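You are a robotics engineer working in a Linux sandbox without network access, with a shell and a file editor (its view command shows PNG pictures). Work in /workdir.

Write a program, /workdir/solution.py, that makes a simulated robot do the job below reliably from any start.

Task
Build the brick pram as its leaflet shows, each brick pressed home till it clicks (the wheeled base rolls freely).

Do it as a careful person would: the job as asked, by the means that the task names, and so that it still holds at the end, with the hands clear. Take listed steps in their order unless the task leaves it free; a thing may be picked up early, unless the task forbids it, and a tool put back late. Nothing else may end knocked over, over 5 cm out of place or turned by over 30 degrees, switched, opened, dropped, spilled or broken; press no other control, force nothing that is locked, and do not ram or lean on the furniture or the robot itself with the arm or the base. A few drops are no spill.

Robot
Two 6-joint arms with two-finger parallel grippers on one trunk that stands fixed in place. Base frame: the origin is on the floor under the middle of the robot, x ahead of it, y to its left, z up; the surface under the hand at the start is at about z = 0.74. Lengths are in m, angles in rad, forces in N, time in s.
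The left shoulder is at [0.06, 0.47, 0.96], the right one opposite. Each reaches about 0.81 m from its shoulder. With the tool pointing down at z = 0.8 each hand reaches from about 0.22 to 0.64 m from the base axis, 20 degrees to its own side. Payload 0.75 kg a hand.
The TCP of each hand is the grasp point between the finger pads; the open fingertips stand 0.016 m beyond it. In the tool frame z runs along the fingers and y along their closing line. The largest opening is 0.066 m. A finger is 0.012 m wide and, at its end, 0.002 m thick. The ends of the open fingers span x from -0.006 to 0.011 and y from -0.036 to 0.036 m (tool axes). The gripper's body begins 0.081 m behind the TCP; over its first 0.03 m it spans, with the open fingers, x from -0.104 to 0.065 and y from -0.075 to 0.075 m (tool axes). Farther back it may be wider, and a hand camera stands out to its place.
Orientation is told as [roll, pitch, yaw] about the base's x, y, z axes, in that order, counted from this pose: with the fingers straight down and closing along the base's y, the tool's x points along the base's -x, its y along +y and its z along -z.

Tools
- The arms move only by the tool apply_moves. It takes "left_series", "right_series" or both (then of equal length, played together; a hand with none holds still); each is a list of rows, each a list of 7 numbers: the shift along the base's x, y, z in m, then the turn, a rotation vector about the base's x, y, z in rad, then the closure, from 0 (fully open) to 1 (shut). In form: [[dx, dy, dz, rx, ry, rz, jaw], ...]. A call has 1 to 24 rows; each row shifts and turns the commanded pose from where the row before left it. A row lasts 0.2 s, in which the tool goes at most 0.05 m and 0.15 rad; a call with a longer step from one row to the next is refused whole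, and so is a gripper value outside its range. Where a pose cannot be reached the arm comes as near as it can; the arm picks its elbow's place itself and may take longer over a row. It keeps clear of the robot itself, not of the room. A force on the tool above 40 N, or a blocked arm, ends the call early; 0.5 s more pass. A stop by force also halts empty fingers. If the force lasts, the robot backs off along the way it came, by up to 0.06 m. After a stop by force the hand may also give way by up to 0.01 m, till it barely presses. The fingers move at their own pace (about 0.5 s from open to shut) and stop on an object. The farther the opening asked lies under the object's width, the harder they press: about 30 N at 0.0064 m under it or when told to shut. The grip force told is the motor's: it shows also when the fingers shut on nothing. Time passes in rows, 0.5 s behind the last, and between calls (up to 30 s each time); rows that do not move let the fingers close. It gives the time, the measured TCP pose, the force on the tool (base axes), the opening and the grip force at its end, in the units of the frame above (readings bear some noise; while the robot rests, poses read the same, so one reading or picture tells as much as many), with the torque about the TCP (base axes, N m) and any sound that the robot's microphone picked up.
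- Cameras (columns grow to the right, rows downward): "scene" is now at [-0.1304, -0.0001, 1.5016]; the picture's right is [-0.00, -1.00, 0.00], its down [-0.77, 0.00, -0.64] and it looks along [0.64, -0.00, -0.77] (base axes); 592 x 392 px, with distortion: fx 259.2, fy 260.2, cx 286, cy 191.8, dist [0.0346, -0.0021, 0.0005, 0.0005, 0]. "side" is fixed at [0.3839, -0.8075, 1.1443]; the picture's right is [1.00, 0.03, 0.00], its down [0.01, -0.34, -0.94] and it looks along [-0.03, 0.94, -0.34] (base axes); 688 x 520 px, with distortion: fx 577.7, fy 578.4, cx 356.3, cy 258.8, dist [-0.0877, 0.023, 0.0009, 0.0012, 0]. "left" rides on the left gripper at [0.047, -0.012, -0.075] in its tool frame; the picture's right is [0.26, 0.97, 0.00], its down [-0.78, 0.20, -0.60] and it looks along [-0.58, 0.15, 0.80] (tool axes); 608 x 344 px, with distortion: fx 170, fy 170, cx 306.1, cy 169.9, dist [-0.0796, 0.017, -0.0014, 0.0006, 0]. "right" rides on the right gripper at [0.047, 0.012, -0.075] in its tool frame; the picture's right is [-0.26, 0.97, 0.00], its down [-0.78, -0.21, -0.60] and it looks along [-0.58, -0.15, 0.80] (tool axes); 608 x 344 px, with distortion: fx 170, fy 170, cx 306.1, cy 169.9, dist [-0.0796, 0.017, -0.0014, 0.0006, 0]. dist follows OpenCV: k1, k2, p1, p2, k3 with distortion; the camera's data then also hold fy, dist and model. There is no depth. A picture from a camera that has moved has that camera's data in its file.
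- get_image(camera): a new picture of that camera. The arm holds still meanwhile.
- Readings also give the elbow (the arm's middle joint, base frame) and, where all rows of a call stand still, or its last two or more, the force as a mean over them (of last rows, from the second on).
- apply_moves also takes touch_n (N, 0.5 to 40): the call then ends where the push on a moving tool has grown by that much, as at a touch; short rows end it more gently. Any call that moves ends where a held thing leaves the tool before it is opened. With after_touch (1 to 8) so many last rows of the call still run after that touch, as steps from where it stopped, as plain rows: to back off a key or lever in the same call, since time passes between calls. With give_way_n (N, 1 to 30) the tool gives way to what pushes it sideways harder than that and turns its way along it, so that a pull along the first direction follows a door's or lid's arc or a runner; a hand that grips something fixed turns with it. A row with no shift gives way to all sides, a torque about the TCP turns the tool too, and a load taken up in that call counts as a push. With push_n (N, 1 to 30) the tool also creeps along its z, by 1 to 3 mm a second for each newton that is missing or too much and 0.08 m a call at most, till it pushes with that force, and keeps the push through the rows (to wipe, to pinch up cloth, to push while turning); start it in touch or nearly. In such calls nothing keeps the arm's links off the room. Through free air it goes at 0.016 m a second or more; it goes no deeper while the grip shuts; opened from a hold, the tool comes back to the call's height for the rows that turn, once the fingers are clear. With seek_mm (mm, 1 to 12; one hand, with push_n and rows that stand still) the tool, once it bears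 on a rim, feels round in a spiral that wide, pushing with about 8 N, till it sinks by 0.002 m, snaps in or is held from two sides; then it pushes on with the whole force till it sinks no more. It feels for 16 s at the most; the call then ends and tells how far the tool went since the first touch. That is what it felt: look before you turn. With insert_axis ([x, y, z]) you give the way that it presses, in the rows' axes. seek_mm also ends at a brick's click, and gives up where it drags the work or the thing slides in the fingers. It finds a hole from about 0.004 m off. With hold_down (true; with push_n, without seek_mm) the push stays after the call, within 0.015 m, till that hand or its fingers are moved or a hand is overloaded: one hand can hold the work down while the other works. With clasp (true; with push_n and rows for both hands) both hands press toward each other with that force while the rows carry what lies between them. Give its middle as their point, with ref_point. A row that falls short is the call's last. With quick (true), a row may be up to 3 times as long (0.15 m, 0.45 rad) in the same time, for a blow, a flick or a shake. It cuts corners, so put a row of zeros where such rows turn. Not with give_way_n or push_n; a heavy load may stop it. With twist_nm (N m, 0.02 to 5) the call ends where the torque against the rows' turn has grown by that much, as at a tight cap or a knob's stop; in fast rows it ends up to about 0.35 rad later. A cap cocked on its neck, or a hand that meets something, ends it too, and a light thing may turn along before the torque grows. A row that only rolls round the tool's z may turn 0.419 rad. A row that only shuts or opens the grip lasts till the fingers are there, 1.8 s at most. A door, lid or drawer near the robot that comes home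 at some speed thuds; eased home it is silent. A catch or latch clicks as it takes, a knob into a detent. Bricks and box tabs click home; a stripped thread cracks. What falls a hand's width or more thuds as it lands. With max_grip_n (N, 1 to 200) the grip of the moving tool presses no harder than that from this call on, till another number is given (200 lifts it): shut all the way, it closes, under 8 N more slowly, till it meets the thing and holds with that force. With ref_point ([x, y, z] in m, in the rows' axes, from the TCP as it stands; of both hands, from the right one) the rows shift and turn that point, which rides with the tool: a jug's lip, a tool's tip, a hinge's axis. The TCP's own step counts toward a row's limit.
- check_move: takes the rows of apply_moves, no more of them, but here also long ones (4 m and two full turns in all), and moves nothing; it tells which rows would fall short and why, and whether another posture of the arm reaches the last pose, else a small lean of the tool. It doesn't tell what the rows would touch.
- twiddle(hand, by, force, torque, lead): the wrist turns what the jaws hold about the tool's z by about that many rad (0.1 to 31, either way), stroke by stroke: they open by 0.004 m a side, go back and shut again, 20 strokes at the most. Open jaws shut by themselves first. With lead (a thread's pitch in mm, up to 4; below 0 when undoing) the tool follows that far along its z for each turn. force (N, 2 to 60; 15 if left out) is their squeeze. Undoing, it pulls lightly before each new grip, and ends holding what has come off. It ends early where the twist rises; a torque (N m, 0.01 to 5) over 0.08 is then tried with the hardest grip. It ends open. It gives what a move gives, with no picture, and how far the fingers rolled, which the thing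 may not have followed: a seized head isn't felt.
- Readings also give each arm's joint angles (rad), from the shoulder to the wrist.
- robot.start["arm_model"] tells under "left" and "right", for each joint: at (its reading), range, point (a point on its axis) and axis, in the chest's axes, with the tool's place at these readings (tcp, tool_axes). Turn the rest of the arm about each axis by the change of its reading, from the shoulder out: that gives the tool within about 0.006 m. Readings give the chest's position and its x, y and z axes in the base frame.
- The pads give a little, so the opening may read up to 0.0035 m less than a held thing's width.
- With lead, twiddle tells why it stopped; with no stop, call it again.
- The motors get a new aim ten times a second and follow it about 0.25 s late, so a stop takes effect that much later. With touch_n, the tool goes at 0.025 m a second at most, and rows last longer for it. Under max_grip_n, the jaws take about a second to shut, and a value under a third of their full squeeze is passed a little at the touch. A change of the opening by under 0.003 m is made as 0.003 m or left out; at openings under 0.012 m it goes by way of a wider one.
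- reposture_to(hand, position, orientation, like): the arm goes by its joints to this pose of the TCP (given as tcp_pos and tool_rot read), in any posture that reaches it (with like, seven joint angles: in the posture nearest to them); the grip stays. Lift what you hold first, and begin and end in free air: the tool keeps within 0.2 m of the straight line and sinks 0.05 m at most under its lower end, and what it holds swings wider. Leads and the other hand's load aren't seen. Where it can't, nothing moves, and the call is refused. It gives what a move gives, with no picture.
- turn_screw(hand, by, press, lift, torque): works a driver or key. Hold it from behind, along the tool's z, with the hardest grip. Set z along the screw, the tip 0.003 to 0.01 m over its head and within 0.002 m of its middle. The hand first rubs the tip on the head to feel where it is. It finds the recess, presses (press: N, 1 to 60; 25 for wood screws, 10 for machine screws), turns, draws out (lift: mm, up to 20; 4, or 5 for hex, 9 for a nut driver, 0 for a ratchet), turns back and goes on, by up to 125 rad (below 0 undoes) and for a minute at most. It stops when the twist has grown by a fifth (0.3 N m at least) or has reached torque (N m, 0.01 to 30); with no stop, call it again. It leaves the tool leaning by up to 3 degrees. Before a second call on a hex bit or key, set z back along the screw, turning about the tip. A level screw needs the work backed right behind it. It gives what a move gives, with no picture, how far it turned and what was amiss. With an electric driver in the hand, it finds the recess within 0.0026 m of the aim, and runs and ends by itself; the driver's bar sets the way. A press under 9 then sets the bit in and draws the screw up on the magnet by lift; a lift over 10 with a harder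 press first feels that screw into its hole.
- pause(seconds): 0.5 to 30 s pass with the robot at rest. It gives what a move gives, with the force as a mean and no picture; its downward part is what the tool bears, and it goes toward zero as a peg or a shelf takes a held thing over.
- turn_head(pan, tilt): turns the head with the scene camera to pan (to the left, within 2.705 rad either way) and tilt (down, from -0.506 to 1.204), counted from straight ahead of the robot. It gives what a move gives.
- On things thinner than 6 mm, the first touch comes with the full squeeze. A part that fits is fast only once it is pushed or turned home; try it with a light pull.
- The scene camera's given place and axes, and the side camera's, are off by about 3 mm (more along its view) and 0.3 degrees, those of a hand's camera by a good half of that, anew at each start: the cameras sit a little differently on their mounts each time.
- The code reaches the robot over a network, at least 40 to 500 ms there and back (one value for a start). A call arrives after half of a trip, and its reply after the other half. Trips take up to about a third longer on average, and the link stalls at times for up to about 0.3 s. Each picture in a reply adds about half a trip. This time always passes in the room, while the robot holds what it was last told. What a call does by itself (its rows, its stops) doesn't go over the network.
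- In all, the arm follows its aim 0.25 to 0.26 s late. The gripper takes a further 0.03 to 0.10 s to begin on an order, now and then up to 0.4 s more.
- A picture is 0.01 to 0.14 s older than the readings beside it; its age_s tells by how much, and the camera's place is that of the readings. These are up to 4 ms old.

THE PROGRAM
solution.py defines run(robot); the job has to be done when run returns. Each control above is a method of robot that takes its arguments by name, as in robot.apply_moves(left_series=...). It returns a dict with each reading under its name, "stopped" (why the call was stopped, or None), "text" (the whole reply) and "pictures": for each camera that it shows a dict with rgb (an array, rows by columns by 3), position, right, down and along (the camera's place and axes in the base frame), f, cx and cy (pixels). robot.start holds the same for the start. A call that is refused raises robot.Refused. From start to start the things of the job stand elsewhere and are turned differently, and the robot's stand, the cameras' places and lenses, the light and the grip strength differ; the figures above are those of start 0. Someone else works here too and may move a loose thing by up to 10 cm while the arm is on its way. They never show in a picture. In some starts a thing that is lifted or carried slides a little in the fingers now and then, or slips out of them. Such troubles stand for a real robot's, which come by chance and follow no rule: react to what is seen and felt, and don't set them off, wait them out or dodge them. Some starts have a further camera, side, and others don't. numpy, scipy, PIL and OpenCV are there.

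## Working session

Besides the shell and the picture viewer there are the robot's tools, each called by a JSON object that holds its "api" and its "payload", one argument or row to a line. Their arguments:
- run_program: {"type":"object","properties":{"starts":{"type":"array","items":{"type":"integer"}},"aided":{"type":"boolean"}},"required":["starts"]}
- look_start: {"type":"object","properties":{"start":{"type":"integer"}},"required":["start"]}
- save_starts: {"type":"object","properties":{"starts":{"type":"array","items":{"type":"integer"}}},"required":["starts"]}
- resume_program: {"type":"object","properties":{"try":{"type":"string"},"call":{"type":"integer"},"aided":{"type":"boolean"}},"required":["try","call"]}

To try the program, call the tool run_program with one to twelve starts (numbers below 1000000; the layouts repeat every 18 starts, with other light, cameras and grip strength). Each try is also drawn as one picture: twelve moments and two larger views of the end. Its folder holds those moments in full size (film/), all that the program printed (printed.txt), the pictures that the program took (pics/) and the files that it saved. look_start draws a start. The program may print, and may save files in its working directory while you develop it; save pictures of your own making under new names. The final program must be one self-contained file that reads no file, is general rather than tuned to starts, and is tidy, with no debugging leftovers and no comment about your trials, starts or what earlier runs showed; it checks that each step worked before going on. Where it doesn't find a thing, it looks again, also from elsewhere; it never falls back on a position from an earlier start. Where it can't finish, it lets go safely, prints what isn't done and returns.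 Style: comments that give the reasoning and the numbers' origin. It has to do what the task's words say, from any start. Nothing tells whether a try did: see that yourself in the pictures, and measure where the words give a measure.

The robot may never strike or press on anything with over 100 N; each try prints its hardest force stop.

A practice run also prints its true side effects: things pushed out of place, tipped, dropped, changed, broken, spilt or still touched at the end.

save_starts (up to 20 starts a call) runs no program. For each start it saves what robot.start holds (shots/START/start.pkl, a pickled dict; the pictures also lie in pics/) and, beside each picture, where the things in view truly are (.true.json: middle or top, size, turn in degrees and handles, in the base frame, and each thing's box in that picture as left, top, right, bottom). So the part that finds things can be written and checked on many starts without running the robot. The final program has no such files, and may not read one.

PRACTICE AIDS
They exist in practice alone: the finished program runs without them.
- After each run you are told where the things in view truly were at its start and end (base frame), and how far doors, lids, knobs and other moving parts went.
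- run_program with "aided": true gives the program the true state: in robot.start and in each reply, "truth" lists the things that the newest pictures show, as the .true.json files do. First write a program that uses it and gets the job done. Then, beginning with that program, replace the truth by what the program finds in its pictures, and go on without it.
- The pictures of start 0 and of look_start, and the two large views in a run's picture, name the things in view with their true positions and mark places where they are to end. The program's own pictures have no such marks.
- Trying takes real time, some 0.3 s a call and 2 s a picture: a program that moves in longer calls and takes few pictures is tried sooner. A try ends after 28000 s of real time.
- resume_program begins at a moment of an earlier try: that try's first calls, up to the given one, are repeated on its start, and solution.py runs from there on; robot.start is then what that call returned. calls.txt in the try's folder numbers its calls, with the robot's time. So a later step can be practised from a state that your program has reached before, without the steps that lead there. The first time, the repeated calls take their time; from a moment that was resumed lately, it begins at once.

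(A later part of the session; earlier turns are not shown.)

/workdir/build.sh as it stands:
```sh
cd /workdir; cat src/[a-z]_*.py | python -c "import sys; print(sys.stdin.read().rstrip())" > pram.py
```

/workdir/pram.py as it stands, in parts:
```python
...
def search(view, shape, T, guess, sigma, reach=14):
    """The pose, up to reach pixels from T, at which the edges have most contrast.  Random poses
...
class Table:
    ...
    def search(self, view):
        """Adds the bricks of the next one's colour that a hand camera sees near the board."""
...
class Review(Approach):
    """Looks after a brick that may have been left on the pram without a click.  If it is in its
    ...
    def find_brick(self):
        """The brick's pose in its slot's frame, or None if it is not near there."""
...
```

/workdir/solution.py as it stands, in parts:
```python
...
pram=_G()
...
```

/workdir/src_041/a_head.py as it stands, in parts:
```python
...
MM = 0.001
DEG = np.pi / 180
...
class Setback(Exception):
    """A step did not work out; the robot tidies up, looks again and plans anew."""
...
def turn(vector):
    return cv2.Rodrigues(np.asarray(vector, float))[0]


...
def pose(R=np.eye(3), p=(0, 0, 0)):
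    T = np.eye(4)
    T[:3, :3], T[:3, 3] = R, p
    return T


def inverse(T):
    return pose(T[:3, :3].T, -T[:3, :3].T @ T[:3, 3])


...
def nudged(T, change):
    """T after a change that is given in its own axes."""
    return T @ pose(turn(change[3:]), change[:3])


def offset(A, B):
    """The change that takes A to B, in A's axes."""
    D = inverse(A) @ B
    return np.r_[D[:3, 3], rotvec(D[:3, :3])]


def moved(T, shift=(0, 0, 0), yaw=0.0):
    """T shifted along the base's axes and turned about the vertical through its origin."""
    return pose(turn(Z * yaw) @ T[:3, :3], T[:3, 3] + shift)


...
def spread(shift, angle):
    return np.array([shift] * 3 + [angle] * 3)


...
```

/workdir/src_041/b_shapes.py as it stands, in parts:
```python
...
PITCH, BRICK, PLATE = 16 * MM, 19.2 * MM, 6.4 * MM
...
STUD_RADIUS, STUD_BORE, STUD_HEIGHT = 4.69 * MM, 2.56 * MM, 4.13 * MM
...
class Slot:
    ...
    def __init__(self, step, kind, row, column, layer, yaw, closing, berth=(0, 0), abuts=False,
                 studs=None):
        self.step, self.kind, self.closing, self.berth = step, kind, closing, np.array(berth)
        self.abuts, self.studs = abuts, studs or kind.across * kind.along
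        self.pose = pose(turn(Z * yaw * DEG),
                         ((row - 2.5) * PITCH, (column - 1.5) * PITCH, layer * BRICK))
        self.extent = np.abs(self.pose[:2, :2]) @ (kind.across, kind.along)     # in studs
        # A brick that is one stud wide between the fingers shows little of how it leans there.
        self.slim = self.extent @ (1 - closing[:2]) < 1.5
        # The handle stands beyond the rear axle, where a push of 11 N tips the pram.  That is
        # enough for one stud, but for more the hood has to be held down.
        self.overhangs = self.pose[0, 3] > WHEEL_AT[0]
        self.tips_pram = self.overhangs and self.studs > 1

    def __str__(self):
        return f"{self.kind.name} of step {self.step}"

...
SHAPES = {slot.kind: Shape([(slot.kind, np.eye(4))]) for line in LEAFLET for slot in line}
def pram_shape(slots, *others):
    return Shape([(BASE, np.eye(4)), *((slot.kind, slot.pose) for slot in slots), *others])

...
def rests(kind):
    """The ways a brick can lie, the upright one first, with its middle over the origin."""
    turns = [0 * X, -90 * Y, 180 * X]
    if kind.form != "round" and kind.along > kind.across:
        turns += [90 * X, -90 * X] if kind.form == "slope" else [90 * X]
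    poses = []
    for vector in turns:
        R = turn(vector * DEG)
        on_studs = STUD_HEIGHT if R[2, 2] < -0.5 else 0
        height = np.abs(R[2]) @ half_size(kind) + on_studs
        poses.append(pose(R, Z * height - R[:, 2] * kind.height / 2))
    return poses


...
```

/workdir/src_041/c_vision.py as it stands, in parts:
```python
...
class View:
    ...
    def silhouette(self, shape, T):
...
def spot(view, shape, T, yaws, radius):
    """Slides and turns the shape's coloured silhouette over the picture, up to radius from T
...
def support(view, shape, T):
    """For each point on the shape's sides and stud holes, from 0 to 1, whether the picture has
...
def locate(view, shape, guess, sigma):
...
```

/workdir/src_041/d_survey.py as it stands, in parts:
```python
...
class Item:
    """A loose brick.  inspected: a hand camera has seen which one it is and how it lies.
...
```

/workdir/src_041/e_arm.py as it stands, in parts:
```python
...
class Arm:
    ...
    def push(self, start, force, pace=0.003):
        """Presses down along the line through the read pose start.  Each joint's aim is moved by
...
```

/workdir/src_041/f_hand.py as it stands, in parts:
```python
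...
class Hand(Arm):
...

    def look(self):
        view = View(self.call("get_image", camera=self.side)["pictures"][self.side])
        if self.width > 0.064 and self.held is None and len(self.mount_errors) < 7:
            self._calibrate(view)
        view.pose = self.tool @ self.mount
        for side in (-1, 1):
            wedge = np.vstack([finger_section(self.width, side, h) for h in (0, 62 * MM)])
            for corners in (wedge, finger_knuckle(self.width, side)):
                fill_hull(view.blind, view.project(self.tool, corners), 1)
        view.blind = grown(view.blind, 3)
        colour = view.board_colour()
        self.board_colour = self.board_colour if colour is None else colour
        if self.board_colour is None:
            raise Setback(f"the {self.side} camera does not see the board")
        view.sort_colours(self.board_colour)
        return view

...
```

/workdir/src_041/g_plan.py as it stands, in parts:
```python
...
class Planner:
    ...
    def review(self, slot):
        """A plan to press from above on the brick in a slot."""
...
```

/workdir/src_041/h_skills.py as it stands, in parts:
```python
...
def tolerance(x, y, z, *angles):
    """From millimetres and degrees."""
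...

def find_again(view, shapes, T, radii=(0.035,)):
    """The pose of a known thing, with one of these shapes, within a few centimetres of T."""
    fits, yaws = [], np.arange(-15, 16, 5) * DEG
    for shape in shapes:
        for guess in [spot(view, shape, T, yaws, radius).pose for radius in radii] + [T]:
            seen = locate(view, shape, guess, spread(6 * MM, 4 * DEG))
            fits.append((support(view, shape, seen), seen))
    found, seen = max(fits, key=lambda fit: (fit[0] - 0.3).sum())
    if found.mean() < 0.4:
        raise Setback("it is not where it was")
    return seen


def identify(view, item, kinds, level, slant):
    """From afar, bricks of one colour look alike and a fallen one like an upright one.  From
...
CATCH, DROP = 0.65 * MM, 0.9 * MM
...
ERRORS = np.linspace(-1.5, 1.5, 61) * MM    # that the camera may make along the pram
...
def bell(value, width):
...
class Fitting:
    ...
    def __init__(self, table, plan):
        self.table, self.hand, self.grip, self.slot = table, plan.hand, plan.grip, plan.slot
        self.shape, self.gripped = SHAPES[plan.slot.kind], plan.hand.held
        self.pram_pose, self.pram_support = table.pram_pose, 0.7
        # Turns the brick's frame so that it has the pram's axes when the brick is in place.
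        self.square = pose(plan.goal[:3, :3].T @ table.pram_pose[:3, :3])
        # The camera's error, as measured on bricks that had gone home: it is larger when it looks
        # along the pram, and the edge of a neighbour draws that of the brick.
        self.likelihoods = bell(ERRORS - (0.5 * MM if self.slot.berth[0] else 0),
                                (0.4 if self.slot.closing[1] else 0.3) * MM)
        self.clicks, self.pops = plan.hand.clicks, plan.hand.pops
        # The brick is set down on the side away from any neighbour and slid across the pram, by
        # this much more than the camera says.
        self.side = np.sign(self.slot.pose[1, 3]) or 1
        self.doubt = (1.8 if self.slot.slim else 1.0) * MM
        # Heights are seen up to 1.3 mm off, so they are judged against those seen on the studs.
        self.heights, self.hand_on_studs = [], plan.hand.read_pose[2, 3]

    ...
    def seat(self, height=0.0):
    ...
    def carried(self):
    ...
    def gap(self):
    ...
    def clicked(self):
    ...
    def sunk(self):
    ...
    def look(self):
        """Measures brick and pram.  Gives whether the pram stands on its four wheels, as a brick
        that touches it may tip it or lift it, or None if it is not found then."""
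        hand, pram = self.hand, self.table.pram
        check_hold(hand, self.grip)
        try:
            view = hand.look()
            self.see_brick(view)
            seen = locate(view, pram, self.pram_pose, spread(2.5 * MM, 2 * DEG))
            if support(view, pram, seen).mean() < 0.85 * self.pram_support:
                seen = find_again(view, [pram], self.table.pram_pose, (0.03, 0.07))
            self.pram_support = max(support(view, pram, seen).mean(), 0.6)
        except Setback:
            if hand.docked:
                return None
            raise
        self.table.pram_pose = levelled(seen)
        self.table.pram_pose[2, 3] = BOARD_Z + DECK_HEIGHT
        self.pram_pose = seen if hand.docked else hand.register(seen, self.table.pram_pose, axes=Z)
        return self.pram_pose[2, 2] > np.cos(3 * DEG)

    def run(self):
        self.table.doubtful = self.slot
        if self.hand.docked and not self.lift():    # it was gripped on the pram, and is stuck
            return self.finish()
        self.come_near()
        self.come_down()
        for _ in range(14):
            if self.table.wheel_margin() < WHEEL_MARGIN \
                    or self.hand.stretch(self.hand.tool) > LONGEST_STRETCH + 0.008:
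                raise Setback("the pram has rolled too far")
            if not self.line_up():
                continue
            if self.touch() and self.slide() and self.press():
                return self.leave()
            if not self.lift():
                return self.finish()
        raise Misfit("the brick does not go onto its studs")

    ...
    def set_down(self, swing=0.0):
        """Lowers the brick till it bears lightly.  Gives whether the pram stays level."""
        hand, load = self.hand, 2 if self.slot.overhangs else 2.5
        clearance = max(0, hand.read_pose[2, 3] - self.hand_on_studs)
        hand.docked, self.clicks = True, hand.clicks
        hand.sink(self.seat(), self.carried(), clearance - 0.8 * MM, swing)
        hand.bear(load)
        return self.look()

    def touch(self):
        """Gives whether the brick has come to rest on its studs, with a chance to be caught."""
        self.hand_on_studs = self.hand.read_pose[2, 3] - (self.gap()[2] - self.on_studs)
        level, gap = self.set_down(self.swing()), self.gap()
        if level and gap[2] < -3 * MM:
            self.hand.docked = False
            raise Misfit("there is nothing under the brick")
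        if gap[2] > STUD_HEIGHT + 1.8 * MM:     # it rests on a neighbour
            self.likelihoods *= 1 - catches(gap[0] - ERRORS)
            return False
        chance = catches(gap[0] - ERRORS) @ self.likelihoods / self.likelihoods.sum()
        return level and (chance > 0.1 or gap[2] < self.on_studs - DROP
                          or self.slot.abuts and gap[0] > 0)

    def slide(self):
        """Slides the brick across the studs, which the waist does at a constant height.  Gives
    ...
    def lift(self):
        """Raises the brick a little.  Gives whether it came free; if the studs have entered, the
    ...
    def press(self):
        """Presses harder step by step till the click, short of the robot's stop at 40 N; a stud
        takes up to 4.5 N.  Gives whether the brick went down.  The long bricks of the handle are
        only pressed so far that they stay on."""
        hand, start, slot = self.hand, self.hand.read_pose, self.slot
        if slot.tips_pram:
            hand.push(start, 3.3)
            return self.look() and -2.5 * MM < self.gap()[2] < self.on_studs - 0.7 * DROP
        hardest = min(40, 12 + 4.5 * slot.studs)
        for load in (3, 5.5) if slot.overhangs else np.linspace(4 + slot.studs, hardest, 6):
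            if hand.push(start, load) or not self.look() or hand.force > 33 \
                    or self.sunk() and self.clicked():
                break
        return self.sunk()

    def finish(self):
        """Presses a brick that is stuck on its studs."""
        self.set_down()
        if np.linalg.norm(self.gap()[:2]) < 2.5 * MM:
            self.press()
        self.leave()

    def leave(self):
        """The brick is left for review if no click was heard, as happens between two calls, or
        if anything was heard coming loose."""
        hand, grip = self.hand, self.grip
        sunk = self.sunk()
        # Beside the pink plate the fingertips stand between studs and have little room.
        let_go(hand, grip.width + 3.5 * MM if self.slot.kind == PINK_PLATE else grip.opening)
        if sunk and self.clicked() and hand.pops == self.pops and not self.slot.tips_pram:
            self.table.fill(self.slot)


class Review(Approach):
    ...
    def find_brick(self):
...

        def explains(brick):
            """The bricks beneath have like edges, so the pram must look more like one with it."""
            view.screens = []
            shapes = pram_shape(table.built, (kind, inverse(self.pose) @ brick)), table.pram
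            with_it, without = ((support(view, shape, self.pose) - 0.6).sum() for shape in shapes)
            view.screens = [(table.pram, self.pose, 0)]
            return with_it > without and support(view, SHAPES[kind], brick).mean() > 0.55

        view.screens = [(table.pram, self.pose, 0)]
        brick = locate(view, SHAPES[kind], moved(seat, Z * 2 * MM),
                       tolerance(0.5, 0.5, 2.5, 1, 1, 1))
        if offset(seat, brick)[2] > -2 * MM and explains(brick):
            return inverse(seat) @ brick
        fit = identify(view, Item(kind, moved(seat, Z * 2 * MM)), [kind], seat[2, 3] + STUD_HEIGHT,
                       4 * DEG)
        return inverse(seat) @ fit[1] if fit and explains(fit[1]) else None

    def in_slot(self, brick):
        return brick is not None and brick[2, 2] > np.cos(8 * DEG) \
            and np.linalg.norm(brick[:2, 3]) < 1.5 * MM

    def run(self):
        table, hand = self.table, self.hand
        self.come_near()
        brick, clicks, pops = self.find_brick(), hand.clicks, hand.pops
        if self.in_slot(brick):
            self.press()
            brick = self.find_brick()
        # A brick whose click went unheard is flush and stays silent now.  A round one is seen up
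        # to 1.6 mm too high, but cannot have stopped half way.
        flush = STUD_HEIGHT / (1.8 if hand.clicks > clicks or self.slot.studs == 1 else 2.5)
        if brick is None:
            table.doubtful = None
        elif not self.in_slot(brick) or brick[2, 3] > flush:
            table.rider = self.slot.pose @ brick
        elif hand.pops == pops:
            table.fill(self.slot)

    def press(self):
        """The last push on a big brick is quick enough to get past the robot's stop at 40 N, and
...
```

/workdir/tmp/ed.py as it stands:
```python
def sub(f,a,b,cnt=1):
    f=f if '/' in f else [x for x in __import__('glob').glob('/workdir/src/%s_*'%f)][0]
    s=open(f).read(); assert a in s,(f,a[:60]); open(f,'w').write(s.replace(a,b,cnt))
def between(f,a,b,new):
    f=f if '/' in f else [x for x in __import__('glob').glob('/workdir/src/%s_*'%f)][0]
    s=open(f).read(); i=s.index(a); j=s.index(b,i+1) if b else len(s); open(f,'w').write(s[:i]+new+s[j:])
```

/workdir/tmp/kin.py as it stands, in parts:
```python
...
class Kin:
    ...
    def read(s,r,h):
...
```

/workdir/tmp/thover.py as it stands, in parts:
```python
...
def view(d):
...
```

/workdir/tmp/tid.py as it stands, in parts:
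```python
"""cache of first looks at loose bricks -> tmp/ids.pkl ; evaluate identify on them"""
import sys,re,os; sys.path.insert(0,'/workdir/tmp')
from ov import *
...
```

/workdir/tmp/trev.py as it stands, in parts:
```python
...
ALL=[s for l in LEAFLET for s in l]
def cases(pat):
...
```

```bash
cd /workdir; cat > tmp/e4.py <<'EOF'
import sys; sys.path.insert(0,'/workdir/tmp')
from ed import *
# A
sub('b','''        self.tips_pram = self.overhangs and self.studs > 1
''','''        self.tips_pram = self.overhangs and self.studs > 1
        # Pads that slid down this brick would jam between it and the wheels.
        self.over_wheels = layer == 0 and closing[1] and row != 2.5
''')
sub('h','''        """Presses harder step by step till the click, short of the robot's stop at 40 N; a stud
        takes up to 4.5 N.  Gives whether the brick went down.  The long bricks of the handle are
        only pressed so far that they stay on."""
        hand, start, slot = self.hand, self.hand.read_pose, self.slot
        if slot.tips_pram:
            hand.push(start, 3.3)
            return self.look() and -2.5 * MM < self.gap()[2] < self.on_studs - 0.7 * DROP
''','''        """Presses harder step by step till the click, short of the robot's stop at 40 N; a stud
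        takes up to 4.5 N.  Gives whether the brick went down.  The long bricks of the handle are
        only pressed so far that they stay on.  The pads begin to slide at about 29 N, so over the
        wheels the click is left to the review."""
        hand, start, slot = self.hand, self.hand.read_pose, self.slot
        if slot.tips_pram:
            hand.push(start, 3)
            return self.look() and abs(self.gap()[0] - self.usual_error) < CATCH \\
                and -2.5 * MM < self.gap()[2] < self.on_studs - 0.7 * DROP
''')
sub('h','''                    or self.sunk() and self.clicked():
''','''                    or self.sunk() and (self.clicked() or slot.over_wheels):
''')
# C
sub('h','''        if gap[2] > STUD_HEIGHT + 1.8 * MM:     # it rests on a neighbour
''','''        if gap[2] > STUD_HEIGHT + (1.8 if self.slot.berth.any() else 4) * MM:   # on a neighbour
''')
# D
sub('h','''def find_again(view, shapes, T, radii=(0.035,)):
    """The pose of a known thing, with one of these shapes, within a few centimetres of T."""
''','''def find_again(view, shapes, T, radii=(0.035,), guesses=()):
    """The pose of a known thing, with one of these shapes, within a few centimetres of T or near
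    one of the further guesses."""
''')
sub('h','''for radius in radii] + [T]:''','''for radius in radii] + [T, *guesses]:''')
sub('h','''                seen = find_again(view, [pram], self.table.pram_pose, (0.03, 0.07))
''','''                seen = find_again(view, [pram], self.table.pram_pose, (0.03, 0.07), self.tipped())
''')
sub('h','''    def look(self):
        """Measures brick and pram.''','''    def tipped(self):
        """The poses of a pram that has tipped under the brick, or hangs from it by its handle."""
        angles = (-8, 8, 16, 24) if self.hand.docked and self.slot.overhangs else ()
        return [self.hand.tool @ self.carried() @ pose(turn(Y * angle * DEG))
                @ pose(p=-self.slot.pose[:3, 3] - Z * STUD_HEIGHT) for angle in angles]

    def look(self):
        """Measures brick and pram.''')
# E
sub('h','''        if self.hand.docked and not self.lift():    # it was gripped on the pram, and is stuck
            return self.finish()
''','''        if self.hand.docked and not self.come_free():   # it was gripped on the pram
            return self.leave()
''')
sub('h','''            if self.touch() and self.slide() and self.press():
                return self.leave()
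            if not self.lift():
                return self.finish()
''','''            if self.touch() and self.slide() and self.press() or not self.come_free():
                return self.leave()
''')
between('h','''    def finish(self):''','''    def leave(self):''','''    def come_free(self):
        """Lifts the brick for another try.  One that is stuck on its studs is pressed instead."""
        for _ in range(2):
            if self.lift():
                return True
            self.set_down()
            if np.linalg.norm(self.gap()[:2]) < 2.5 * MM:
                self.press()
                break
        return False

''')
# F
sub('h','''2 if self.slot.overhangs else 2.5''','''1.5 if self.slot.overhangs else 2.5''')
sub('h','''        self.likelihoods = bell(ERRORS - (0.5 * MM if self.slot.berth[0] else 0),
                                (0.4 if self.slot.closing[1] else 0.3) * MM)
''','''        self.usual_error = (0.5 * self.slot.abuts - 0.35 * self.slot.tips_pram) * MM
        self.likelihoods = bell(ERRORS - self.usual_error,
                                (0.4 if self.slot.closing[1] else 0.3) * MM)
''')
# B
between('h','''        def explains(brick):''','''    def in_slot(self''','''        def explains(brick):
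            """The bricks beneath have like edges, so it must lie clear of them, and the pram must
            look more like one with it."""
            place = offset(seat, brick)
            if place[2] < -2 * MM and np.linalg.norm(place[:2]) < PITCH / 2:
                return False
            view.screens = []
            shapes = pram_shape(table.built, (kind, inverse(self.pose) @ brick)), table.pram
            with_it, without = ((support(view, shape, self.pose) - 0.6).sum() for shape in shapes)
            view.screens = [(table.pram, self.pose, 0)]
            return with_it > without and support(view, SHAPES[kind], brick).mean() > 0.55

        # It may be in its slot, lie aslant with one side on the studs, or lie anywhere near.
        view.screens, raised = [(table.pram, self.pose, 0)], moved(seat, Z * 2 * MM)
        guesses = [(raised, tolerance(0.5, 0.5, 2.5, 1, 1, 1))] + [
            (nudged(seat, tolerance(0, 0, 4, 0, lean, 0)), spread(3 * MM, 8 * DEG))
            for lean in (-15, 15)]
        for guess, sigma in guesses:
            brick = locate(view, SHAPES[kind], guess, sigma)
            if explains(brick):
                return inverse(seat) @ brick
        fit = identify(view, Item(kind, raised), [kind], seat[2, 3] + STUD_HEIGHT, 4 * DEG)
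        return inverse(seat) @ fit[1] if fit and explains(fit[1]) else None

''')
EOF
python3 tmp/e4.py; sh build.sh; python3 -c "import pram"; python3 tmp/bias.py 038 041 | tail -30 | cut -c1-200; python3 tmp/handle.py 041 'black' | cut -c1-200 | head -60
```

```text
black 1x4 pl 40. 76.8 -y l       n 9 x -0.25±0.31 y -0.29±0.37 tries [3, 1, 1, 1, 2, 1, 2, 1, 1]
blue 1x4 16. 19.2 +y r           n14 x -0.08±0.12 y -0.12±0.19 tries [1, 1, 1, 2, 1, 1, 1, 1, 4, 2, 1, 2, 2, 1]
blue 1x4 16. 19.2 -y r           n 9 x -0.10±0.20 y -0.20±0.23 tries [1, 1, 2, 2, 1, 1, 1, 1, 1]
blue 2x4 -32. 0. +x l            n 4 x 0.25±0.20 y -0.17±0.15 tries [1, 1, 1, 1]
blue 2x4 -32. 0. +x r            n 9 x 0.61±0.09 y 0.13±0.11 tries [1, 1, 1, 1, 1, 2, 2, 1, 1]
blue 2x4 32. 0. +y r             n 5 x -0.03±0.20 y -0.02±0.08 tries [1, 1, 1, 3, 2]
blue 2x4 32. 0. -y l             n 9 x 0.01±0.14 y -0.24±0.06 tries [1, 1, 2, 1, 1, 1, 1, 1, 1]
pink 2x2 pla 32. 19.2 -y l       n12 x 0.14±0.07 y -0.04±0.08 tries [1, 1, 1, 1, 1, 1, 2, 1, 4, 1, 2, 1]
red 2x4 -32. 19.2 +x l           n 4 x 0.51±0.12 y 0.09±0.16 tries [1, 1, 1, 1]
red 2x4 -32. 19.2 +x r           n 7 x 0.61±0.18 y 0.32±0.12 tries [1, 1, 1, 4, 1, 1, 3]
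red 2x4 -32. 38.4 +y r           n 4 x 0.16±0.06 y 0.01±0.17 tries [1, 1, 1, 1]
red 2x4 -32. 38.4 -y l           n 7 x 0.41±0.18 y 0.02±0.25 tries [1, 1, 1, 1, 1, 1, 1]
red slope -32. 57.6 +x r         n11 x -0.06±0.22 y 0.17±0.20 tries [1, 1, 1, 2, 2, 1, 2, 2, 1, 2, 1]
white 2x2 0. 19.2 +x l           n12 x 0.10±0.14 y 0.06±0.15 tries [1, 1, 1, 1, 1, 4, 1, 2, 1, 2, 3, 2]
white 2x4 0. 0. +x l             n14 x 0.16±0.29 y 0.11±0.09 tries [1, 1, 5, 1, 1, 1, 1, 2, 1, 1, 1, 1, 1, 1]
yellow 1x4 40. 57.6 -y l         n 9 x -0.41±0.22 y -0.22±0.36 tries [2, 3, 1, 1, 3, 4, 3, 2, 2]
yellow round 40. 38.4 +y l       n 5 x 0.01±0.10 y -0.10±0.53 tries [1, 3, 2, 1, 5]
yellow round 40. 38.4 +y r       n 6 x -0.02±0.11 y 0.24±0.12 tries [2, 2, 1, 1, 1, 3]
yellow round 40. 38.4 -y l       n 5 x -0.27±0.18 y 0.15±0.71 tries [1, 3, 1, 2, 2]
yellow round 40. 38.4 -y r       n 5 x 0.19±0.12 y 0.22±0.39 tries [2, 1, 1, 1, 1]
36 988  l tilt 28 camside [-0.1 -0.9] stretch 523
     0.5,1.3,4.1/3 -0.3,-0.1,3.1/5 sl+ -0.3,-0.1,3.0/5 pr+
39 960  l tilt 28 camside [ 0.1 -0.9] stretch 528
     0.5,1.7,4.0/4 0.8,1.4,4.2/7^1 1.0,-0.2,4.3/5^2 -0.4,-0.4,3.4/4 sl+ -0.1,-0.3,2.9/8 pr+
40 913  l tilt 20 camside [ 0.  -0.9] stretch 527
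     1.4,1.1,5.2/3 to-
     -0.4,2.0,5.6/4 -0.4,1.7,5.5/5 1.4,-0.3,4.6/4^1 sl+ 9.2,-0.2,0.1/1^5 pr- POP 4.5,-0.1,4.0/-2 3.9,-0.0,4.5/-2^-3 4.0,0.0,4.2/-2^-3 li- 3.8,0.2,3.6/4
40 980  l tilt 20 camside [ 0.  -0.9] stretch 519
     -2.8,1.0,4.7/5 to-
     -0.5,4.0,4.3/6 -0.5,1.7,4.3/4 POP -0.1,0.2,4.2/4^2 0.1,-0.8,4.0/4^2 sl-
     POP 0.3,1.9,4.1/4 * -0.1,1.8,3.8/4^1 -0.1,-0.3,3.8/4^2 1.0,-0.5,2.7/5^4 sl-
     -0.9,2.1,3.5/4 -0.9,1.4,3.6/4 0.4,-0.8,3.5/3^4 sl-
     -0.8,2.0,3.6/5 -0.0,1.7,3.9/4^1 0.4,0.0,2.4/2^2 sl+ 1.2,-0.1,2.4/5^5 pr- -0.2,0.0,2.4/-2^-3 -0.1,-0.2,2.8/-3^-4 -0.3,-0.1,2.9/-2^-6 li- 4.2,2.3,3.6/4
43 1203 l tilt 28 camside [-0.1 -0.9] stretch 524
     6.8,3.5,2.7/2^1 -0.3,0.3,-7.5/3^1 sl+ -1.8,0.7,-14.2/1^1 pr- -1.5,-0.0,3.0/-2 -0.8,0.2,3.3/-3^-6 -0.7,0.3,3.2/-3^-6 0.4,-0.1,13.1/-1^-2 li+
     -0.1,2.2,4.8/5 -0.2,2.2,4.5/4 0.4,-0.7,3.8/4 sl+ 0.4,-0.9,3.7/7 pr+
43 1337 l tilt 28 camside [-0.1 -0.9] stretch 518
     -0.9,2.3,5.4/4 -0.2,0.6,4.8/1 sl+ -0.2,0.6,4.1/6 pr+
45 931  l tilt 35 camside [ 0.  -0.8] stretch 558
     -0.6,2.9,3.5/4 -0.4,1.4,3.3/4 -0.5,-1.1,3.0/4 sl-
     -0.5,2.3,3.7/3 -0.4,1.4,3.2/3 -0.5,-0.6,2.6/1 sl+ -0.4,-0.5,1.9/8^2 pr+
49 1806 l tilt 28 camside [-0.  -0.9] stretch 539
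     0.1,1.9,4.0/5 0.2,1.8,3.9/4^1 -0.2,-0.2,3.1/3 sl+ -0.0,-0.2,3.0/7 pr+
51 839  l tilt 20 camside [ 0.  -0.9] stretch 529
     -0.1,2.6,4.9/2 -0.1,2.4,5.0/4 -0.0,0.7,4.5/5 -0.2,-0.4,3.3/4 sl+ -0.3,-0.3,3.0/4 pr+
```

```bash
cd /workdir; cat > tmp/trev2.py <<'EOF'
"""offline: Review.find_brick on logged pictures: positives, and the next slot as negatives"""
import sys; sys.path.insert(0,'/workdir/tmp')
from trev import *
import pram, types
def fb(v,P,built,slot):
    t=Table(); t.built=built; t.pram=pram_shape(built); t.doubtful=slot
    r=Review.__new__(Review); r.table=t; r.slot=slot; r.pose=P
    r.hand=types.SimpleNamespace(look=lambda:v,register=lambda a,b:P,tool=v.pose,mount=np.eye(4))
    keep=pram.find_again; pram.find_again=lambda *a:P
    try: b=r.find_brick()
    except Setback as e: return 'SB'
    finally: pram.find_again=keep
    return 'None' if b is None else ' '.join('%.1f'%x for x in offset(np.eye(4),b)*np.r_[1e3,1e3,1e3,57.3,57.3,57.3])
for run,call,v,P,built,slot,res in cases(sys.argv[1]):
    if not re.search(sys.argv[2],slot.kind.name): continue
    nxt=[s for s in ALL if s not in built+[slot]][:1]
    a=fb(v,P,built,slot); same=(res=='None')==(a=='None') and (a=='None' or abs(float(a.split()[2])-float(res.split()[2]))<0.5)
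    neg=[s.kind.name[:10]+' '+x for s in nxt for x in [fb(v,P,built+[slot],s)] if x!='None']
    print(run[5:8]+run[-2:],call,slot.kind.name[:12],*(['ok'] if same else ['was',' '.join(res.split()),'now',a]),*(['| NEG',*neg] if neg else []),flush=True,end='; ' if same and not neg else '\n')
EOF
(python3 tmp/trev2.py 'runs/041_start4*' '.' > tmp/o1.txt 2>&1 &  python3 tmp/trev2.py 'runs/041_start[35]*' '.' > tmp/o2.txt 2>&1; wait); cat tmp/o1.txt tmp/o2.txt | sed -E 's/041[0-9]+ [0-9]+ [a-z0-9 ]+ ok; /./g'
```

```text
.......04140 884 yellow 1x4 ok | NEG black 1x4  1.0 0.5 3.2 -5.1 -19.2 0.1
04140 976 black 1x4 pl was 3.80 0.26 2.16 0.09 1.68 -1.35 now 4.8 -0.2 3.8 4.2 -11.4 -0.3
04140 1120 black 1x4 pl was -0.52 -0.26 -5.31 -0.62 0.61 -0.04 now None
04140 1141 black 1x4 pl was -0.37 -0.06 -6.20 0.04 1.00 0.14 now None
........04143 1276 black 1x4 pl was 1.36 -0.33 10.53 179.70 -0.03 0.15 now 1.2 -0.3 2.7 -0.2 19.3 -0.4
............04149 1002 red slope ok | NEG yellow rou -7.0 0.2 -1.0 -1.4 1.4 0.0
04149 1024 red slope ok | NEG yellow rou -6.2 -0.0 -0.8 -2.7 1.1 0.0
04149 1225 red slope ok | NEG yellow rou -7.4 0.3 -0.9 -1.7 1.8 0.0
04149 1250 red slope ok | NEG yellow rou -5.7 0.9 -1.3 -0.5 0.3 0.0
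04149 1435 red slope ok | NEG yellow rou -7.5 0.4 1.1 -1.6 1.2 0.0
04149 1459 red slope ok | NEG yellow rou -6.4 0.7 -0.8 -1.2 1.7 -0.0
..04149 1782 yellow 1x4 ok | NEG black 1x4  -0.8 1.3 -1.5 -0.3 2.9 -0.2
......04136 824 yellow round was -2.90 1.94 0.60 0.97 -0.46 0.00 now 0.1 -0.4 4.2 -3.0 -7.6 -0.4
..04136 965 yellow 1x4 ok | NEG black 1x4  -2.3 -0.8 0.5 -6.6 -1.5 -3.0
04136 985 yellow 1x4 ok | NEG black 1x4  7.7 -8.1 34.3 68.7 64.2 69.7
..................
```

```bash
cd /workdir; cat > tmp/trev3.py <<'EOF'
import sys; sys.path.insert(0,'/workdir/tmp')
src=open('/workdir/tmp/trev2.py').read()
exec(src[:src.index('for run,call')].replace("return 'None' if b is None else","return 'None' if b is None else fill(v,P@slot.pose@b,slot.kind)+"))
def fill(v,T,kind):
    m=v.silhouette(SHAPES[kind],T)*(1-v.blind)
    return 'f%.2f/%.2f s%.2f '%((v.colours[kind.colour]*m).sum()/max(m.sum(),1),spot(v,SHAPES[kind],T,[0],MM).fill,support(v,SHAPES[kind],T).mean())
for run,call,v,P,built,slot,res in cases(sys.argv[1]):
    nxt=[s for s in ALL if s not in built+[slot]][:1]
    print('POS',slot.kind.name[:12].replace(' ','_'),run[5:8]+run[-2:],call,fb(v,P,built,slot),flush=True)
    for s in nxt: print('NEG',s.kind.name[:12].replace(' ','_'),run[5:8]+run[-2:],call,fb(v,P,built+[slot],s),flush=True)
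EOF
(python3 tmp/trev3.py 'runs/041_start4*' > tmp/o1.txt 2>&1 &  (python3 tmp/trev3.py 'runs/041_start[35]*'; python3 tmp/trev3.py 'runs/038_start*') > tmp/o2.txt 2>&1; wait); cat tmp/o1.txt tmp/o2.txt | grep NEG | grep -v None | cut -c1-90; cat tmp/o1.txt tmp/o2.txt | grep POS | grep -v None | sort -k2,2 -k5,5 | awk '{c[$2]++; if(c[$2]<=3) print}' | cut -c1-90; cat tmp/o1.txt tmp/o2.txt | grep POS | grep None
```

```text
NEG black_1x4_pl 04140 884 f0.03/-1.03 s0.67 1.0 0.5 3.2 -5.1 -19.2 0.1
NEG yellow_round 04149 1002 f0.00/-1.00 s0.90 -7.0 0.2 -1.0 -1.4 1.4 0.0
NEG yellow_round 04149 1024 f0.00/-1.00 s0.93 -6.2 -0.0 -0.8 -2.7 1.1 0.0
NEG yellow_round 04149 1225 f0.00/-1.00 s0.92 -7.4 0.3 -0.9 -1.7 1.8 0.0
NEG yellow_round 04149 1250 f0.00/-1.00 s0.95 -5.7 0.9 -1.3 -0.5 0.3 0.0
NEG yellow_round 04149 1435 f0.00/-1.00 s0.85 -7.5 0.4 1.1 -1.6 1.2 0.0
NEG yellow_round 04149 1459 f0.00/-1.00 s0.80 -6.4 0.7 -0.8 -1.2 1.7 -0.0
NEG black_1x4_pl 04149 1782 f0.00/-1.00 s0.64 -0.8 1.3 -1.5 -0.3 2.9 -0.2
NEG black_1x4_pl 04136 965 f0.39/-0.59 s0.60 -2.3 -0.8 0.5 -6.6 -1.5 -3.0
NEG black_1x4_pl 04136 985 f0.77/0.55 s0.77 7.7 -8.1 34.3 68.7 64.2 69.7
NEG pink_2x2_pla 03820 234 f0.00/-1.00 s0.99 -0.5 15.7 -5.5 -0.5 1.0 -0.1
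NEG yellow_round 03822 673 f0.00/-1.00 s0.64 -2.5 -0.8 3.7 6.5 10.1 -0.9
NEG yellow_round 03822 688 f0.00/-1.00 s0.74 -2.5 -0.9 3.3 5.2 10.8 -0.7
POS black_1x4_pl 03820 943 f0.87/0.83 s0.77 0.0 -0.0 -0.0 -0.0 -0.1 0.1
POS black_1x4_pl 04151 901 f0.89/0.67 s0.84 -0.2 0.0 1.2 0.2 0.1 -0.2
POS black_1x4_pl 04145 1003 f0.89/0.83 s0.72 0.1 0.0 -0.2 -0.2 0.2 -0.1
POS blue_1x4 03829 455 f0.95/0.83 s0.94 -0.8 -0.2 1.2 0.4 -1.1 0.1
POS blue_1x4 03829 470 f0.95/0.83 s0.98 0.0 -0.0 0.2 0.0 0.2 -0.1
POS blue_2x4 03825 242 f0.94/0.87 s0.99 0.2 0.0 1.0 0.0 0.3 0.1
POS blue_2x4 03825 258 f0.95/0.89 s1.00 0.1 0.1 -0.0 0.1 -0.2 0.0
POS blue_2x4 04140 205 f0.96/0.91 s1.00 0.2 0.0 0.7 -0.1 0.2 0.1
POS pink_2x2_pla 04143 361 f0.83/0.68 s0.99 0.1 -0.1 1.3 -0.0 0.1 0.0
POS pink_2x2_pla 04143 382 f0.83/0.70 s1.00 0.1 -0.1 0.8 0.0 -0.0 -0.0
POS red_2x4 04149 624 f0.90/0.84 s1.00 0.2 -0.1 0.9 -0.3 0.1 -0.0
POS red_2x4 04151 512 f0.93/0.91 s1.00 0.2 -0.1 0.7 -0.1 0.1 -0.0
POS red_2x4 04139 622 f0.94/0.91 s1.00 0.2 -0.0 0.8 -0.2 0.1 0.1
POS red_slope 04149 1225 f0.94/0.93 s0.86 -0.1 0.1 0.2 0.3 0.3 -0.0
POS red_slope 04149 1002 f0.95/0.92 s0.85 -0.1 0.1 0.3 0.3 0.2 -0.0
POS red_slope 04149 1435 f0.95/0.92 s0.85 -0.1 0.1 0.3 0.2 0.2 -0.0
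POS white_2x4 03831 456 f0.97/0.95 s1.00 0.1 0.1 0.5 0.1 -0.2 -0.0
POS white_2x4 03831 477 f0.98/0.97 s1.00 0.0 0.0 0.5 0.2 -0.0 -0.1
POS yellow_1x4 04136 965 f0.54/0.13 s0.57 -0.1 -0.1 1.0 -0.1 -0.3 0.1
POS yellow_1x4 04139 939 f0.83/0.71 s0.88 0.1 0.0 0.7 0.2 0.4 0.3
POS yellow_1x4 04145 872 f0.84/0.64 s0.86 0.0 0.1 -0.2 -0.1 0.3 0.1
POS yellow_round 03822 787 f0.00/-1.00 s0.64 0.3 -1.1 4.0 7.3 -16.3 1.0
POS yellow_round 04149 1692 f0.02/-0.94 s0.66 -0.0 -0.4 0.5 0.7 0.2 -0.0
POS yellow_round 04149 1715 f0.02/-0.96 s0.77 -0.1 -0.2 1.0 0.3 -0.1 -0.0
POS black_1x4_pl 04140 1120 None
POS black_1x4_pl 04140 1141 None
POS pink_2x2_pla 03825 284 None
POS blue_1x4 03827 693 None
POS blue_1x4 03827 712 None
```

```bash
cd /workdir; cat tmp/o1.txt tmp/o2.txt | grep POS | grep round | cut -c1-90; cat tmp/show.py; cat tmp/ov.py | head -60
```

```text
POS yellow_round 04140 753 f0.80/0.70 s0.91 -0.1 -0.4 -0.2 0.8 0.1 -0.0
POS yellow_round 04140 771 f0.75/0.59 s0.97 0.1 -0.2 0.8 0.1 0.2 -0.0
POS yellow_round 04143 1086 f0.76/0.61 s0.94 -0.1 -0.3 0.5 0.6 0.0 -0.0
POS yellow_round 04143 1106 f0.74/0.60 s0.85 -0.1 -0.3 1.0 0.3 0.2 -0.0
POS yellow_round 04145 694 f0.88/0.81 s0.98 0.1 -0.0 1.5 -0.2 0.2 0.0
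POS yellow_round 04145 718 f0.78/0.63 s0.96 -0.1 -0.1 -0.5 0.3 -0.2 -0.0
POS yellow_round 04149 1692 f0.02/-0.94 s0.66 -0.0 -0.4 0.5 0.7 0.2 -0.0
POS yellow_round 04149 1715 f0.02/-0.96 s0.77 -0.1 -0.2 1.0 0.3 -0.1 -0.0
POS yellow_round 04136 681 f0.86/0.81 s0.95 -0.2 -0.1 0.3 0.0 -0.5 -0.0
POS yellow_round 04136 702 f0.83/0.72 s1.00 -0.0 -0.2 0.2 0.3 0.1 -0.0
POS yellow_round 04136 797 f0.81/0.72 s0.93 0.0 -0.2 0.8 0.5 0.5 -0.0
POS yellow_round 04136 824 f0.72/0.50 s0.78 0.1 -0.4 4.2 -3.0 -7.6 -0.4
POS yellow_round 04136 865 f0.80/0.68 s0.74 -0.3 0.0 3.1 -0.4 -0.5 -0.0
POS yellow_round 04136 889 f0.70/0.50 s0.96 0.2 -0.0 1.1 0.1 0.3 -0.0
POS yellow_round 04139 801 f0.87/0.81 s0.96 -0.2 -0.1 0.0 -0.0 -0.1 -0.0
POS yellow_round 04139 821 f0.85/0.78 s0.95 -0.1 -0.1 0.0 0.0 0.0 -0.0
POS yellow_round 03820 730 f0.88/0.84 s0.96 -0.2 0.1 0.7 0.0 -0.0 -0.0
POS yellow_round 03820 748 f0.86/0.80 s0.98 -0.1 0.2 0.3 -0.2 -0.1 -0.0
POS yellow_round 03822 673 f0.85/0.87 s0.90 0.0 0.2 1.4 -0.5 0.1 -0.0
POS yellow_round 03822 688 f0.83/0.84 s0.91 0.0 0.2 1.6 -0.2 0.2 -0.0
POS yellow_round 03822 749 f0.63/0.43 s0.67 -22.0 -8.2 4.6 2.3 -0.4 18.4
POS yellow_round 03822 787 f0.00/-1.00 s0.64 0.3 -1.1 4.0 7.3 -16.3 1.0
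POS yellow_round 03829 947 f0.78/0.64 s0.96 0.1 -0.1 0.5 0.0 0.2 0.0
POS yellow_round 03829 968 f0.73/0.52 s0.95 0.0 -0.1 0.1 0.1 -0.2 -0.0
"""show.py RUN:call RUN:call ... -> sheet of raw pictures"""
import sys; sys.path.insert(0,'/workdir/tmp')
from ov import *
ims=[]
for a in sys.argv[1:]:
    r,c=a.split(':'); run=glob.glob('runs/%s'%r.replace('s','_start'))[0]; m=PICS(run); c=min(m,key=lambda k:abs(k-int(c)))
    im=cv2.resize(cv2.imread(m[c]),(760,430)); cv2.putText(im,'%s:%d'%(r,c),(5,20),0,0.6,(0,255,255),2); ims.append(im)
if len(ims)%2: ims.append(ims[0]*0)
cv2.imwrite('tmp/a.png',np.vstack([np.hstack(ims[i:i+2]) for i in range(0,len(ims),2)]))
"""overlay of logged locate results: ov.py RUN call [call...]"""
import sys,pickle,json,glob,cv2,numpy as np
sys.path.insert(0,'/workdir')
from pram import *
import pram
KINDS={k.name:k for k in list(SHAPES)}
def loadpic(run,call,cam):
    # pics are numbered by call (+offset)
    m=PICS(run)
    f=m[call]
    d=json.load(open(f[:-4]+'.json')) if glob.glob(f[:-4]+'.json') else json.load(open(run+'/pics/000_%s.json'%cam))
    d['rgb']=cv2.imread(f)[...,::-1].copy()
    return d
_P={}
def PICS(run):
    if run not in _P:
        F=[f for f in sorted(glob.glob(run+'/pics/*.png'),key=lambda f:int(f.split('/')[-1].split('_')[0])) if '/000_' not in f]
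        C=[int(l.split()[0]) for l in open(run+'/calls.txt') if 'get_image' in l]
        _P[run]=dict(zip(C[len(C)-len(F):],F))
    return _P[run]
def shapeof(e):
    if e['key']=='pram': return Shape([(BASE,np.eye(4))]+[(KINDS[n],p) for n,p in e['built']])
    if e['key']=='fingers': return finger_outline(e['width'])
    return SHAPES[KINDS[e['key']]]
def viewof(run,e):
    v=View(loadpic(run,e['call'],e['cam'])); v.pose=e['vpose']
    if e['key']!='fingers':
        for side in (-1,1):
            wedge=np.vstack([finger_section(e['width'],side,h) for h in (0,62*MM)])
            for c in (wedge,finger_knuckle(e['width'],side)): fill_hull(v.blind,v.project(e['tool'],c),1)
        v.blind=grown(v.blind,3)
    v.screens=[(shapeof(dict(e,key=k)),b,c) for k,b,c in e['screens']]
    return v
def draw(run,es,S=4,box=None):
    v=viewof(run,es[0]); im=cv2.resize(v.image[...,::-1].astype(np.uint8),None,fx=S,fy=S,interpolation=cv2.INTER_CUBIC); P=[]
    for e,col in zip(es,[(0,255,0),(0,0,255),(255,0,255),(0,255,255)]*9):
        if e['key']=='fingers': continue
        v=viewof(run,e); o=Outline(v,shapeof(e),e['T']); P.append(o.pixels)
        for p in o.pixels: cv2.circle(im,tuple(np.rint((p+0.5)*S-0.5).astype(int)),1,col,-1)
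    P=np.vstack(P); c=(P.min(0)+P.max(0))/2; w,h=box or (240,200)
    M=np.float32([[1,0,-int((c[0]-w/2)*S)],[0,1,-int((c[1]-h/2)*S)]])
    im=cv2.warpAffine(im,M,(w*S,h*S)); cv2.putText(im,str(es[0]['call']),(5,25),0,0.8,(0,255,255),2)
    return im
if __name__=='__main__':
    run=sys.argv[1] if sys.argv[1]!='-' else sorted(glob.glob('runs/*'))[-1]
    run=glob.glob(run if '/' in run else 'runs/%s*'%run)[0]
    LOG=pickle.load(open(run+'/log.pkl','rb'))[0]
    calls=list(map(int,sys.argv[2:])); S=4 if len(calls)<=2 else 3
    ims=[draw(run,[e for k,e in LOG if k=='loc' and e['call']==c],S) for c in calls]
    if len(ims)>1 and len(ims)%2: ims.append(ims[0]*0)
    cv2.imwrite('tmp/a.png',ims[0] if len(ims)==1 else np.vstack([np.hstack(ims[i:i+2]) for i in range(0,len(ims),2)]))
```

```bash
cd /workdir; rm -f tmp/a.png; python3 tmp/show.py 041s49:1692 038s22:787 041s43:820 041s43:942 038s25:636 038s25:678; python3 -c "
import cv2
im=cv2.imread('/workdir/tmp/a.png'); cv2.imwrite('/workdir/tmp/a.png',cv2.resize(im,None,fx=0.85,fy=0.85))"
```

```text
(no output)
```

View /workdir/tmp/a.png

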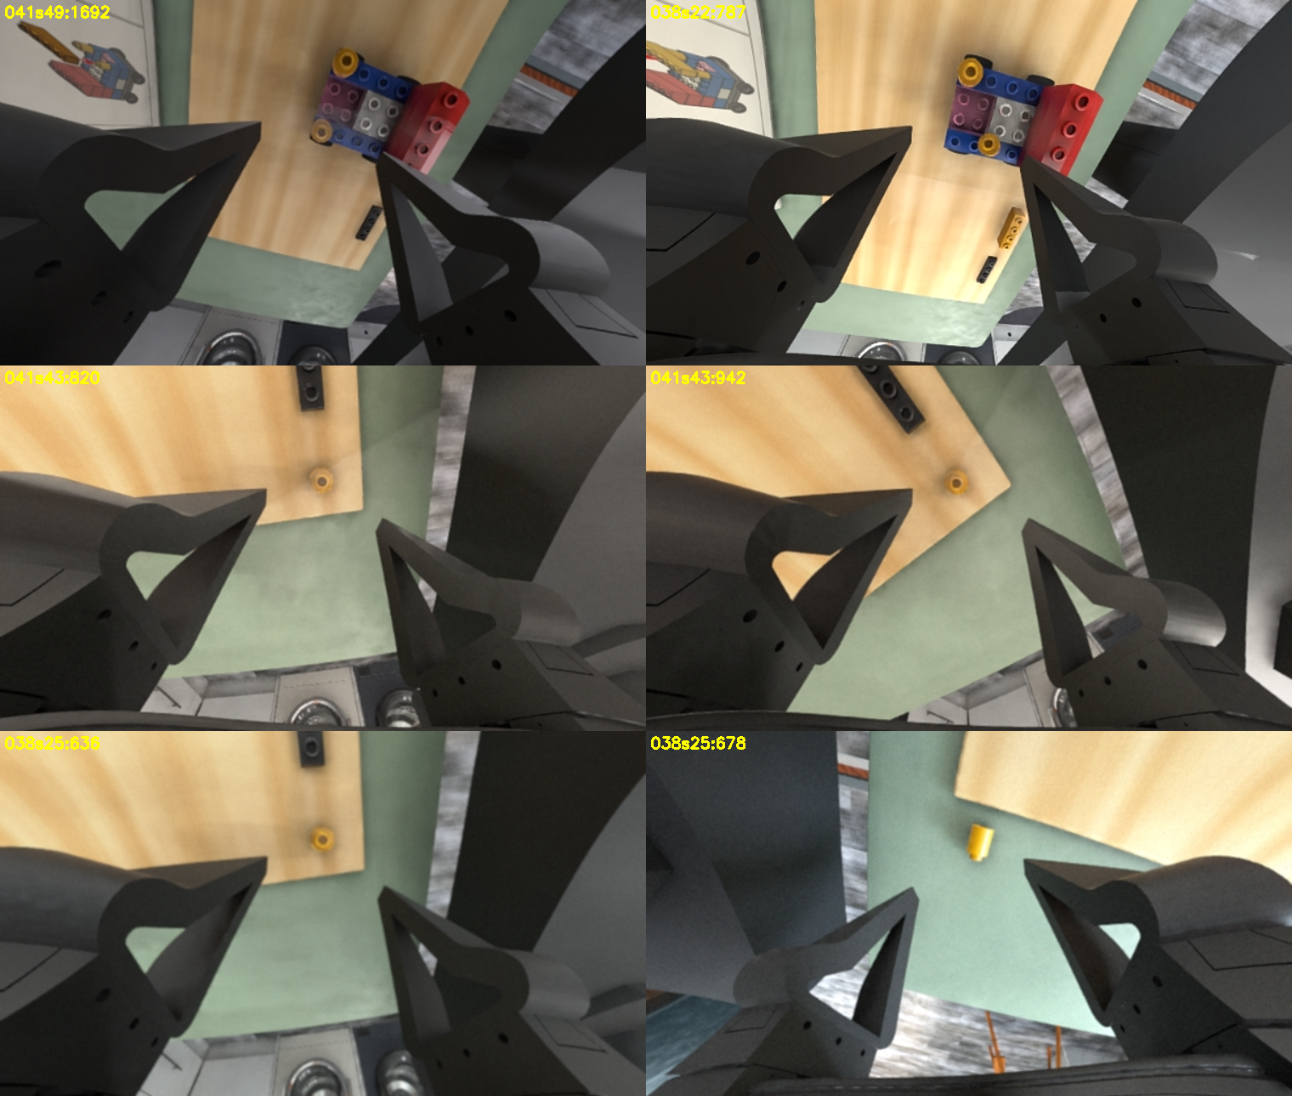

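```bash
cd /workdir; cat > tmp/e5.py <<'EOF'
import sys; sys.path.insert(0,'/workdir/tmp')
from ed import *
between('h','''        # It may be in its slot, lie aslant''','''    def in_slot(self''','''        view.screens, raised = [(table.pram, self.pose, 0)], moved(seat, Z * 2 * MM)
        brick = locate(view, SHAPES[kind], raised, tolerance(0.5, 0.5, 2.5, 1, 1, 1))
        if explains(brick):
            return inverse(seat) @ brick
        # It may lie aslant with one side on the studs, or anywhere near.  Edges alone would be
        # found too easily then, so it has to show its colour too.
        fits = [locate(view, SHAPES[kind], nudged(seat, tolerance(0, 0, 4, 0, lean, 0)),
                       spread(3 * MM, 8 * DEG)) for lean in (-15, 15)]
        fit = identify(view, Item(kind, raised), [kind], seat[2, 3] + STUD_HEIGHT, 4 * DEG)
        fits = [brick for brick in fits + ([fit[1]] if fit else [])
                if explains(brick) and spot(view, SHAPES[kind], brick, [0], MM).fill > 0]
        return inverse(seat) @ fits[0] if fits else None

''')
sub('h','''        if brick is None:
            table.doubtful = None
        elif not''','''        if brick is None:
            table.doubtful = None
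            raise Setback("it is not on the pram")
        if not''')
sub('b','''    turns = [0 * X, -90 * Y, 180 * X]
    if kind.form != "round" and kind.along > kind.across:
''','''    turns = [0 * X, -90 * Y] + ([] if kind.form == "round" else [180 * X])
    if kind.along > kind.across:
''')
EOF
python3 tmp/e5.py; sh build.sh; (python3 tmp/trev3.py 'runs/041_start4*' > tmp/o1.txt 2>&1 &  (python3 tmp/trev3.py 'runs/041_start[35]*'; python3 tmp/trev3.py 'runs/038_start*') > tmp/o2.txt 2>&1; wait); cat tmp/o1.txt tmp/o2.txt | grep NEG | grep -v None | cut -c1-90; cat tmp/o1.txt tmp/o2.txt | grep POS | grep -E 'None|SB|03822 7|04136 824|04140 976|04143 1276'; python3 tmp/tid.py round
```

```text
NEG black_1x4_pl 04136 985 f0.77/0.55 s0.77 7.7 -8.1 34.3 68.7 64.2 69.7
POS black_1x4_pl 04140 976 f0.95/0.92 s0.58 4.8 -0.2 3.8 4.2 -11.4 -0.3
POS black_1x4_pl 04140 1120 None
POS black_1x4_pl 04140 1141 None
POS black_1x4_pl 04143 1276 f0.91/0.82 s0.61 1.2 -0.3 2.7 -0.2 19.3 -0.4
POS yellow_round 04136 824 f0.72/0.50 s0.78 0.1 -0.4 4.2 -3.0 -7.6 -0.4
POS yellow_round 03822 749 f0.63/0.43 s0.67 -22.0 -8.2 4.6 2.3 -0.4 18.4
POS yellow_round 03822 787 None
POS pink_2x2_pla 03825 284 None
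POS blue_1x4 03827 693 None
POS blue_1x4 03827 712 None
03616 1197 round up 1.0 d 10 s0.91       | 03616 1258 round up 1.0 d  6 s0.84       | 0362 1297 round up 1.0 d  4 s0.96       
0362 1365 round up 1.0 d 20 s0.87        | 0367 1739 round up 0.0 d 15 s0.89        | 0367 1748 round up 0.0 d 18 s0.79       
0367 1776 round up 1.0 d 16 s0.74        | 03820 636 round up 1.0 d  9 s0.94        | 03820 689 round up 1.0 d 11 s0.87       
03822 625 round up 1.0 d  7 s0.86        | 03822 695 round up 1.0 d  7 s0.89        | 03822 755 round up 1.0 d  2 s0.76       
03822 793 w 1x4 up-0.0 d  7 s0.73        | 03825 636 None                           | 03825 638 round up 1.0 d 18 s0.87       
03825 678 None                           | 03825 688 round up 1.0 d 11 s0.78        | 03825 711 round up-0.0 d  6 s0.70       
03825 721 round up 0.0 d 15 s0.78        | 03825 747 round up 1.0 d 11 s0.74        | 03829 835 round up 1.0 d 11 s0.94       
03829 901 round up 1.0 d  7 s0.89        | 04136 640 round up 1.0 d  7 s0.89        | 04136 709 round up 1.0 d  5 s0.84       
04136 830 round up 1.0 d  2 s0.64        | 04139 747 round up 1.0 d  7 s0.92        | 04139 828 round up 1.0 d  4 s0.97       
04140 674 round up 1.0 d  9 s0.84        | 04140 710 round up 1.0 d  9 s0.89        | 04143 820 None                          
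04143 822 None                           | 04143 831 round up 0.0 d 12 s0.95        | 04143 841 round up 0.0 d  6 s0.92       
04143 864 round up 0.0 d  9 s0.83        | 04143 874 round up 0.0 d 15 s0.81        | 04143 900 round up 1.0 d 11 s0.78       
04143 942 None                           | 04143 962 None                           | 04143 989 round up-0.0 d 10 s0.65       
04143 999 round up-0.0 d 27 s0.89        | 04143 1022 round up 1.0 d 20 s0.92       | 04145 652 round up 1.0 d 14 s0.73       
04145 725 round up 1.0 d  9 s0.85        | 04149 801 round up 1.0 d  1 s0.90        | 04149 1030 round up 1.0 d  8 s0.90      
04149 1256 round up 1.0 d  7 s0.93       | 04149 1464 round up 1.0 d  5 s0.95       | 04149 1578 round up 1.0 d  2 s0.75      
04151 639 round up 1.0 d 11 s0.91        | 04151 692 round up 1.0 d  9 s0.79       
```

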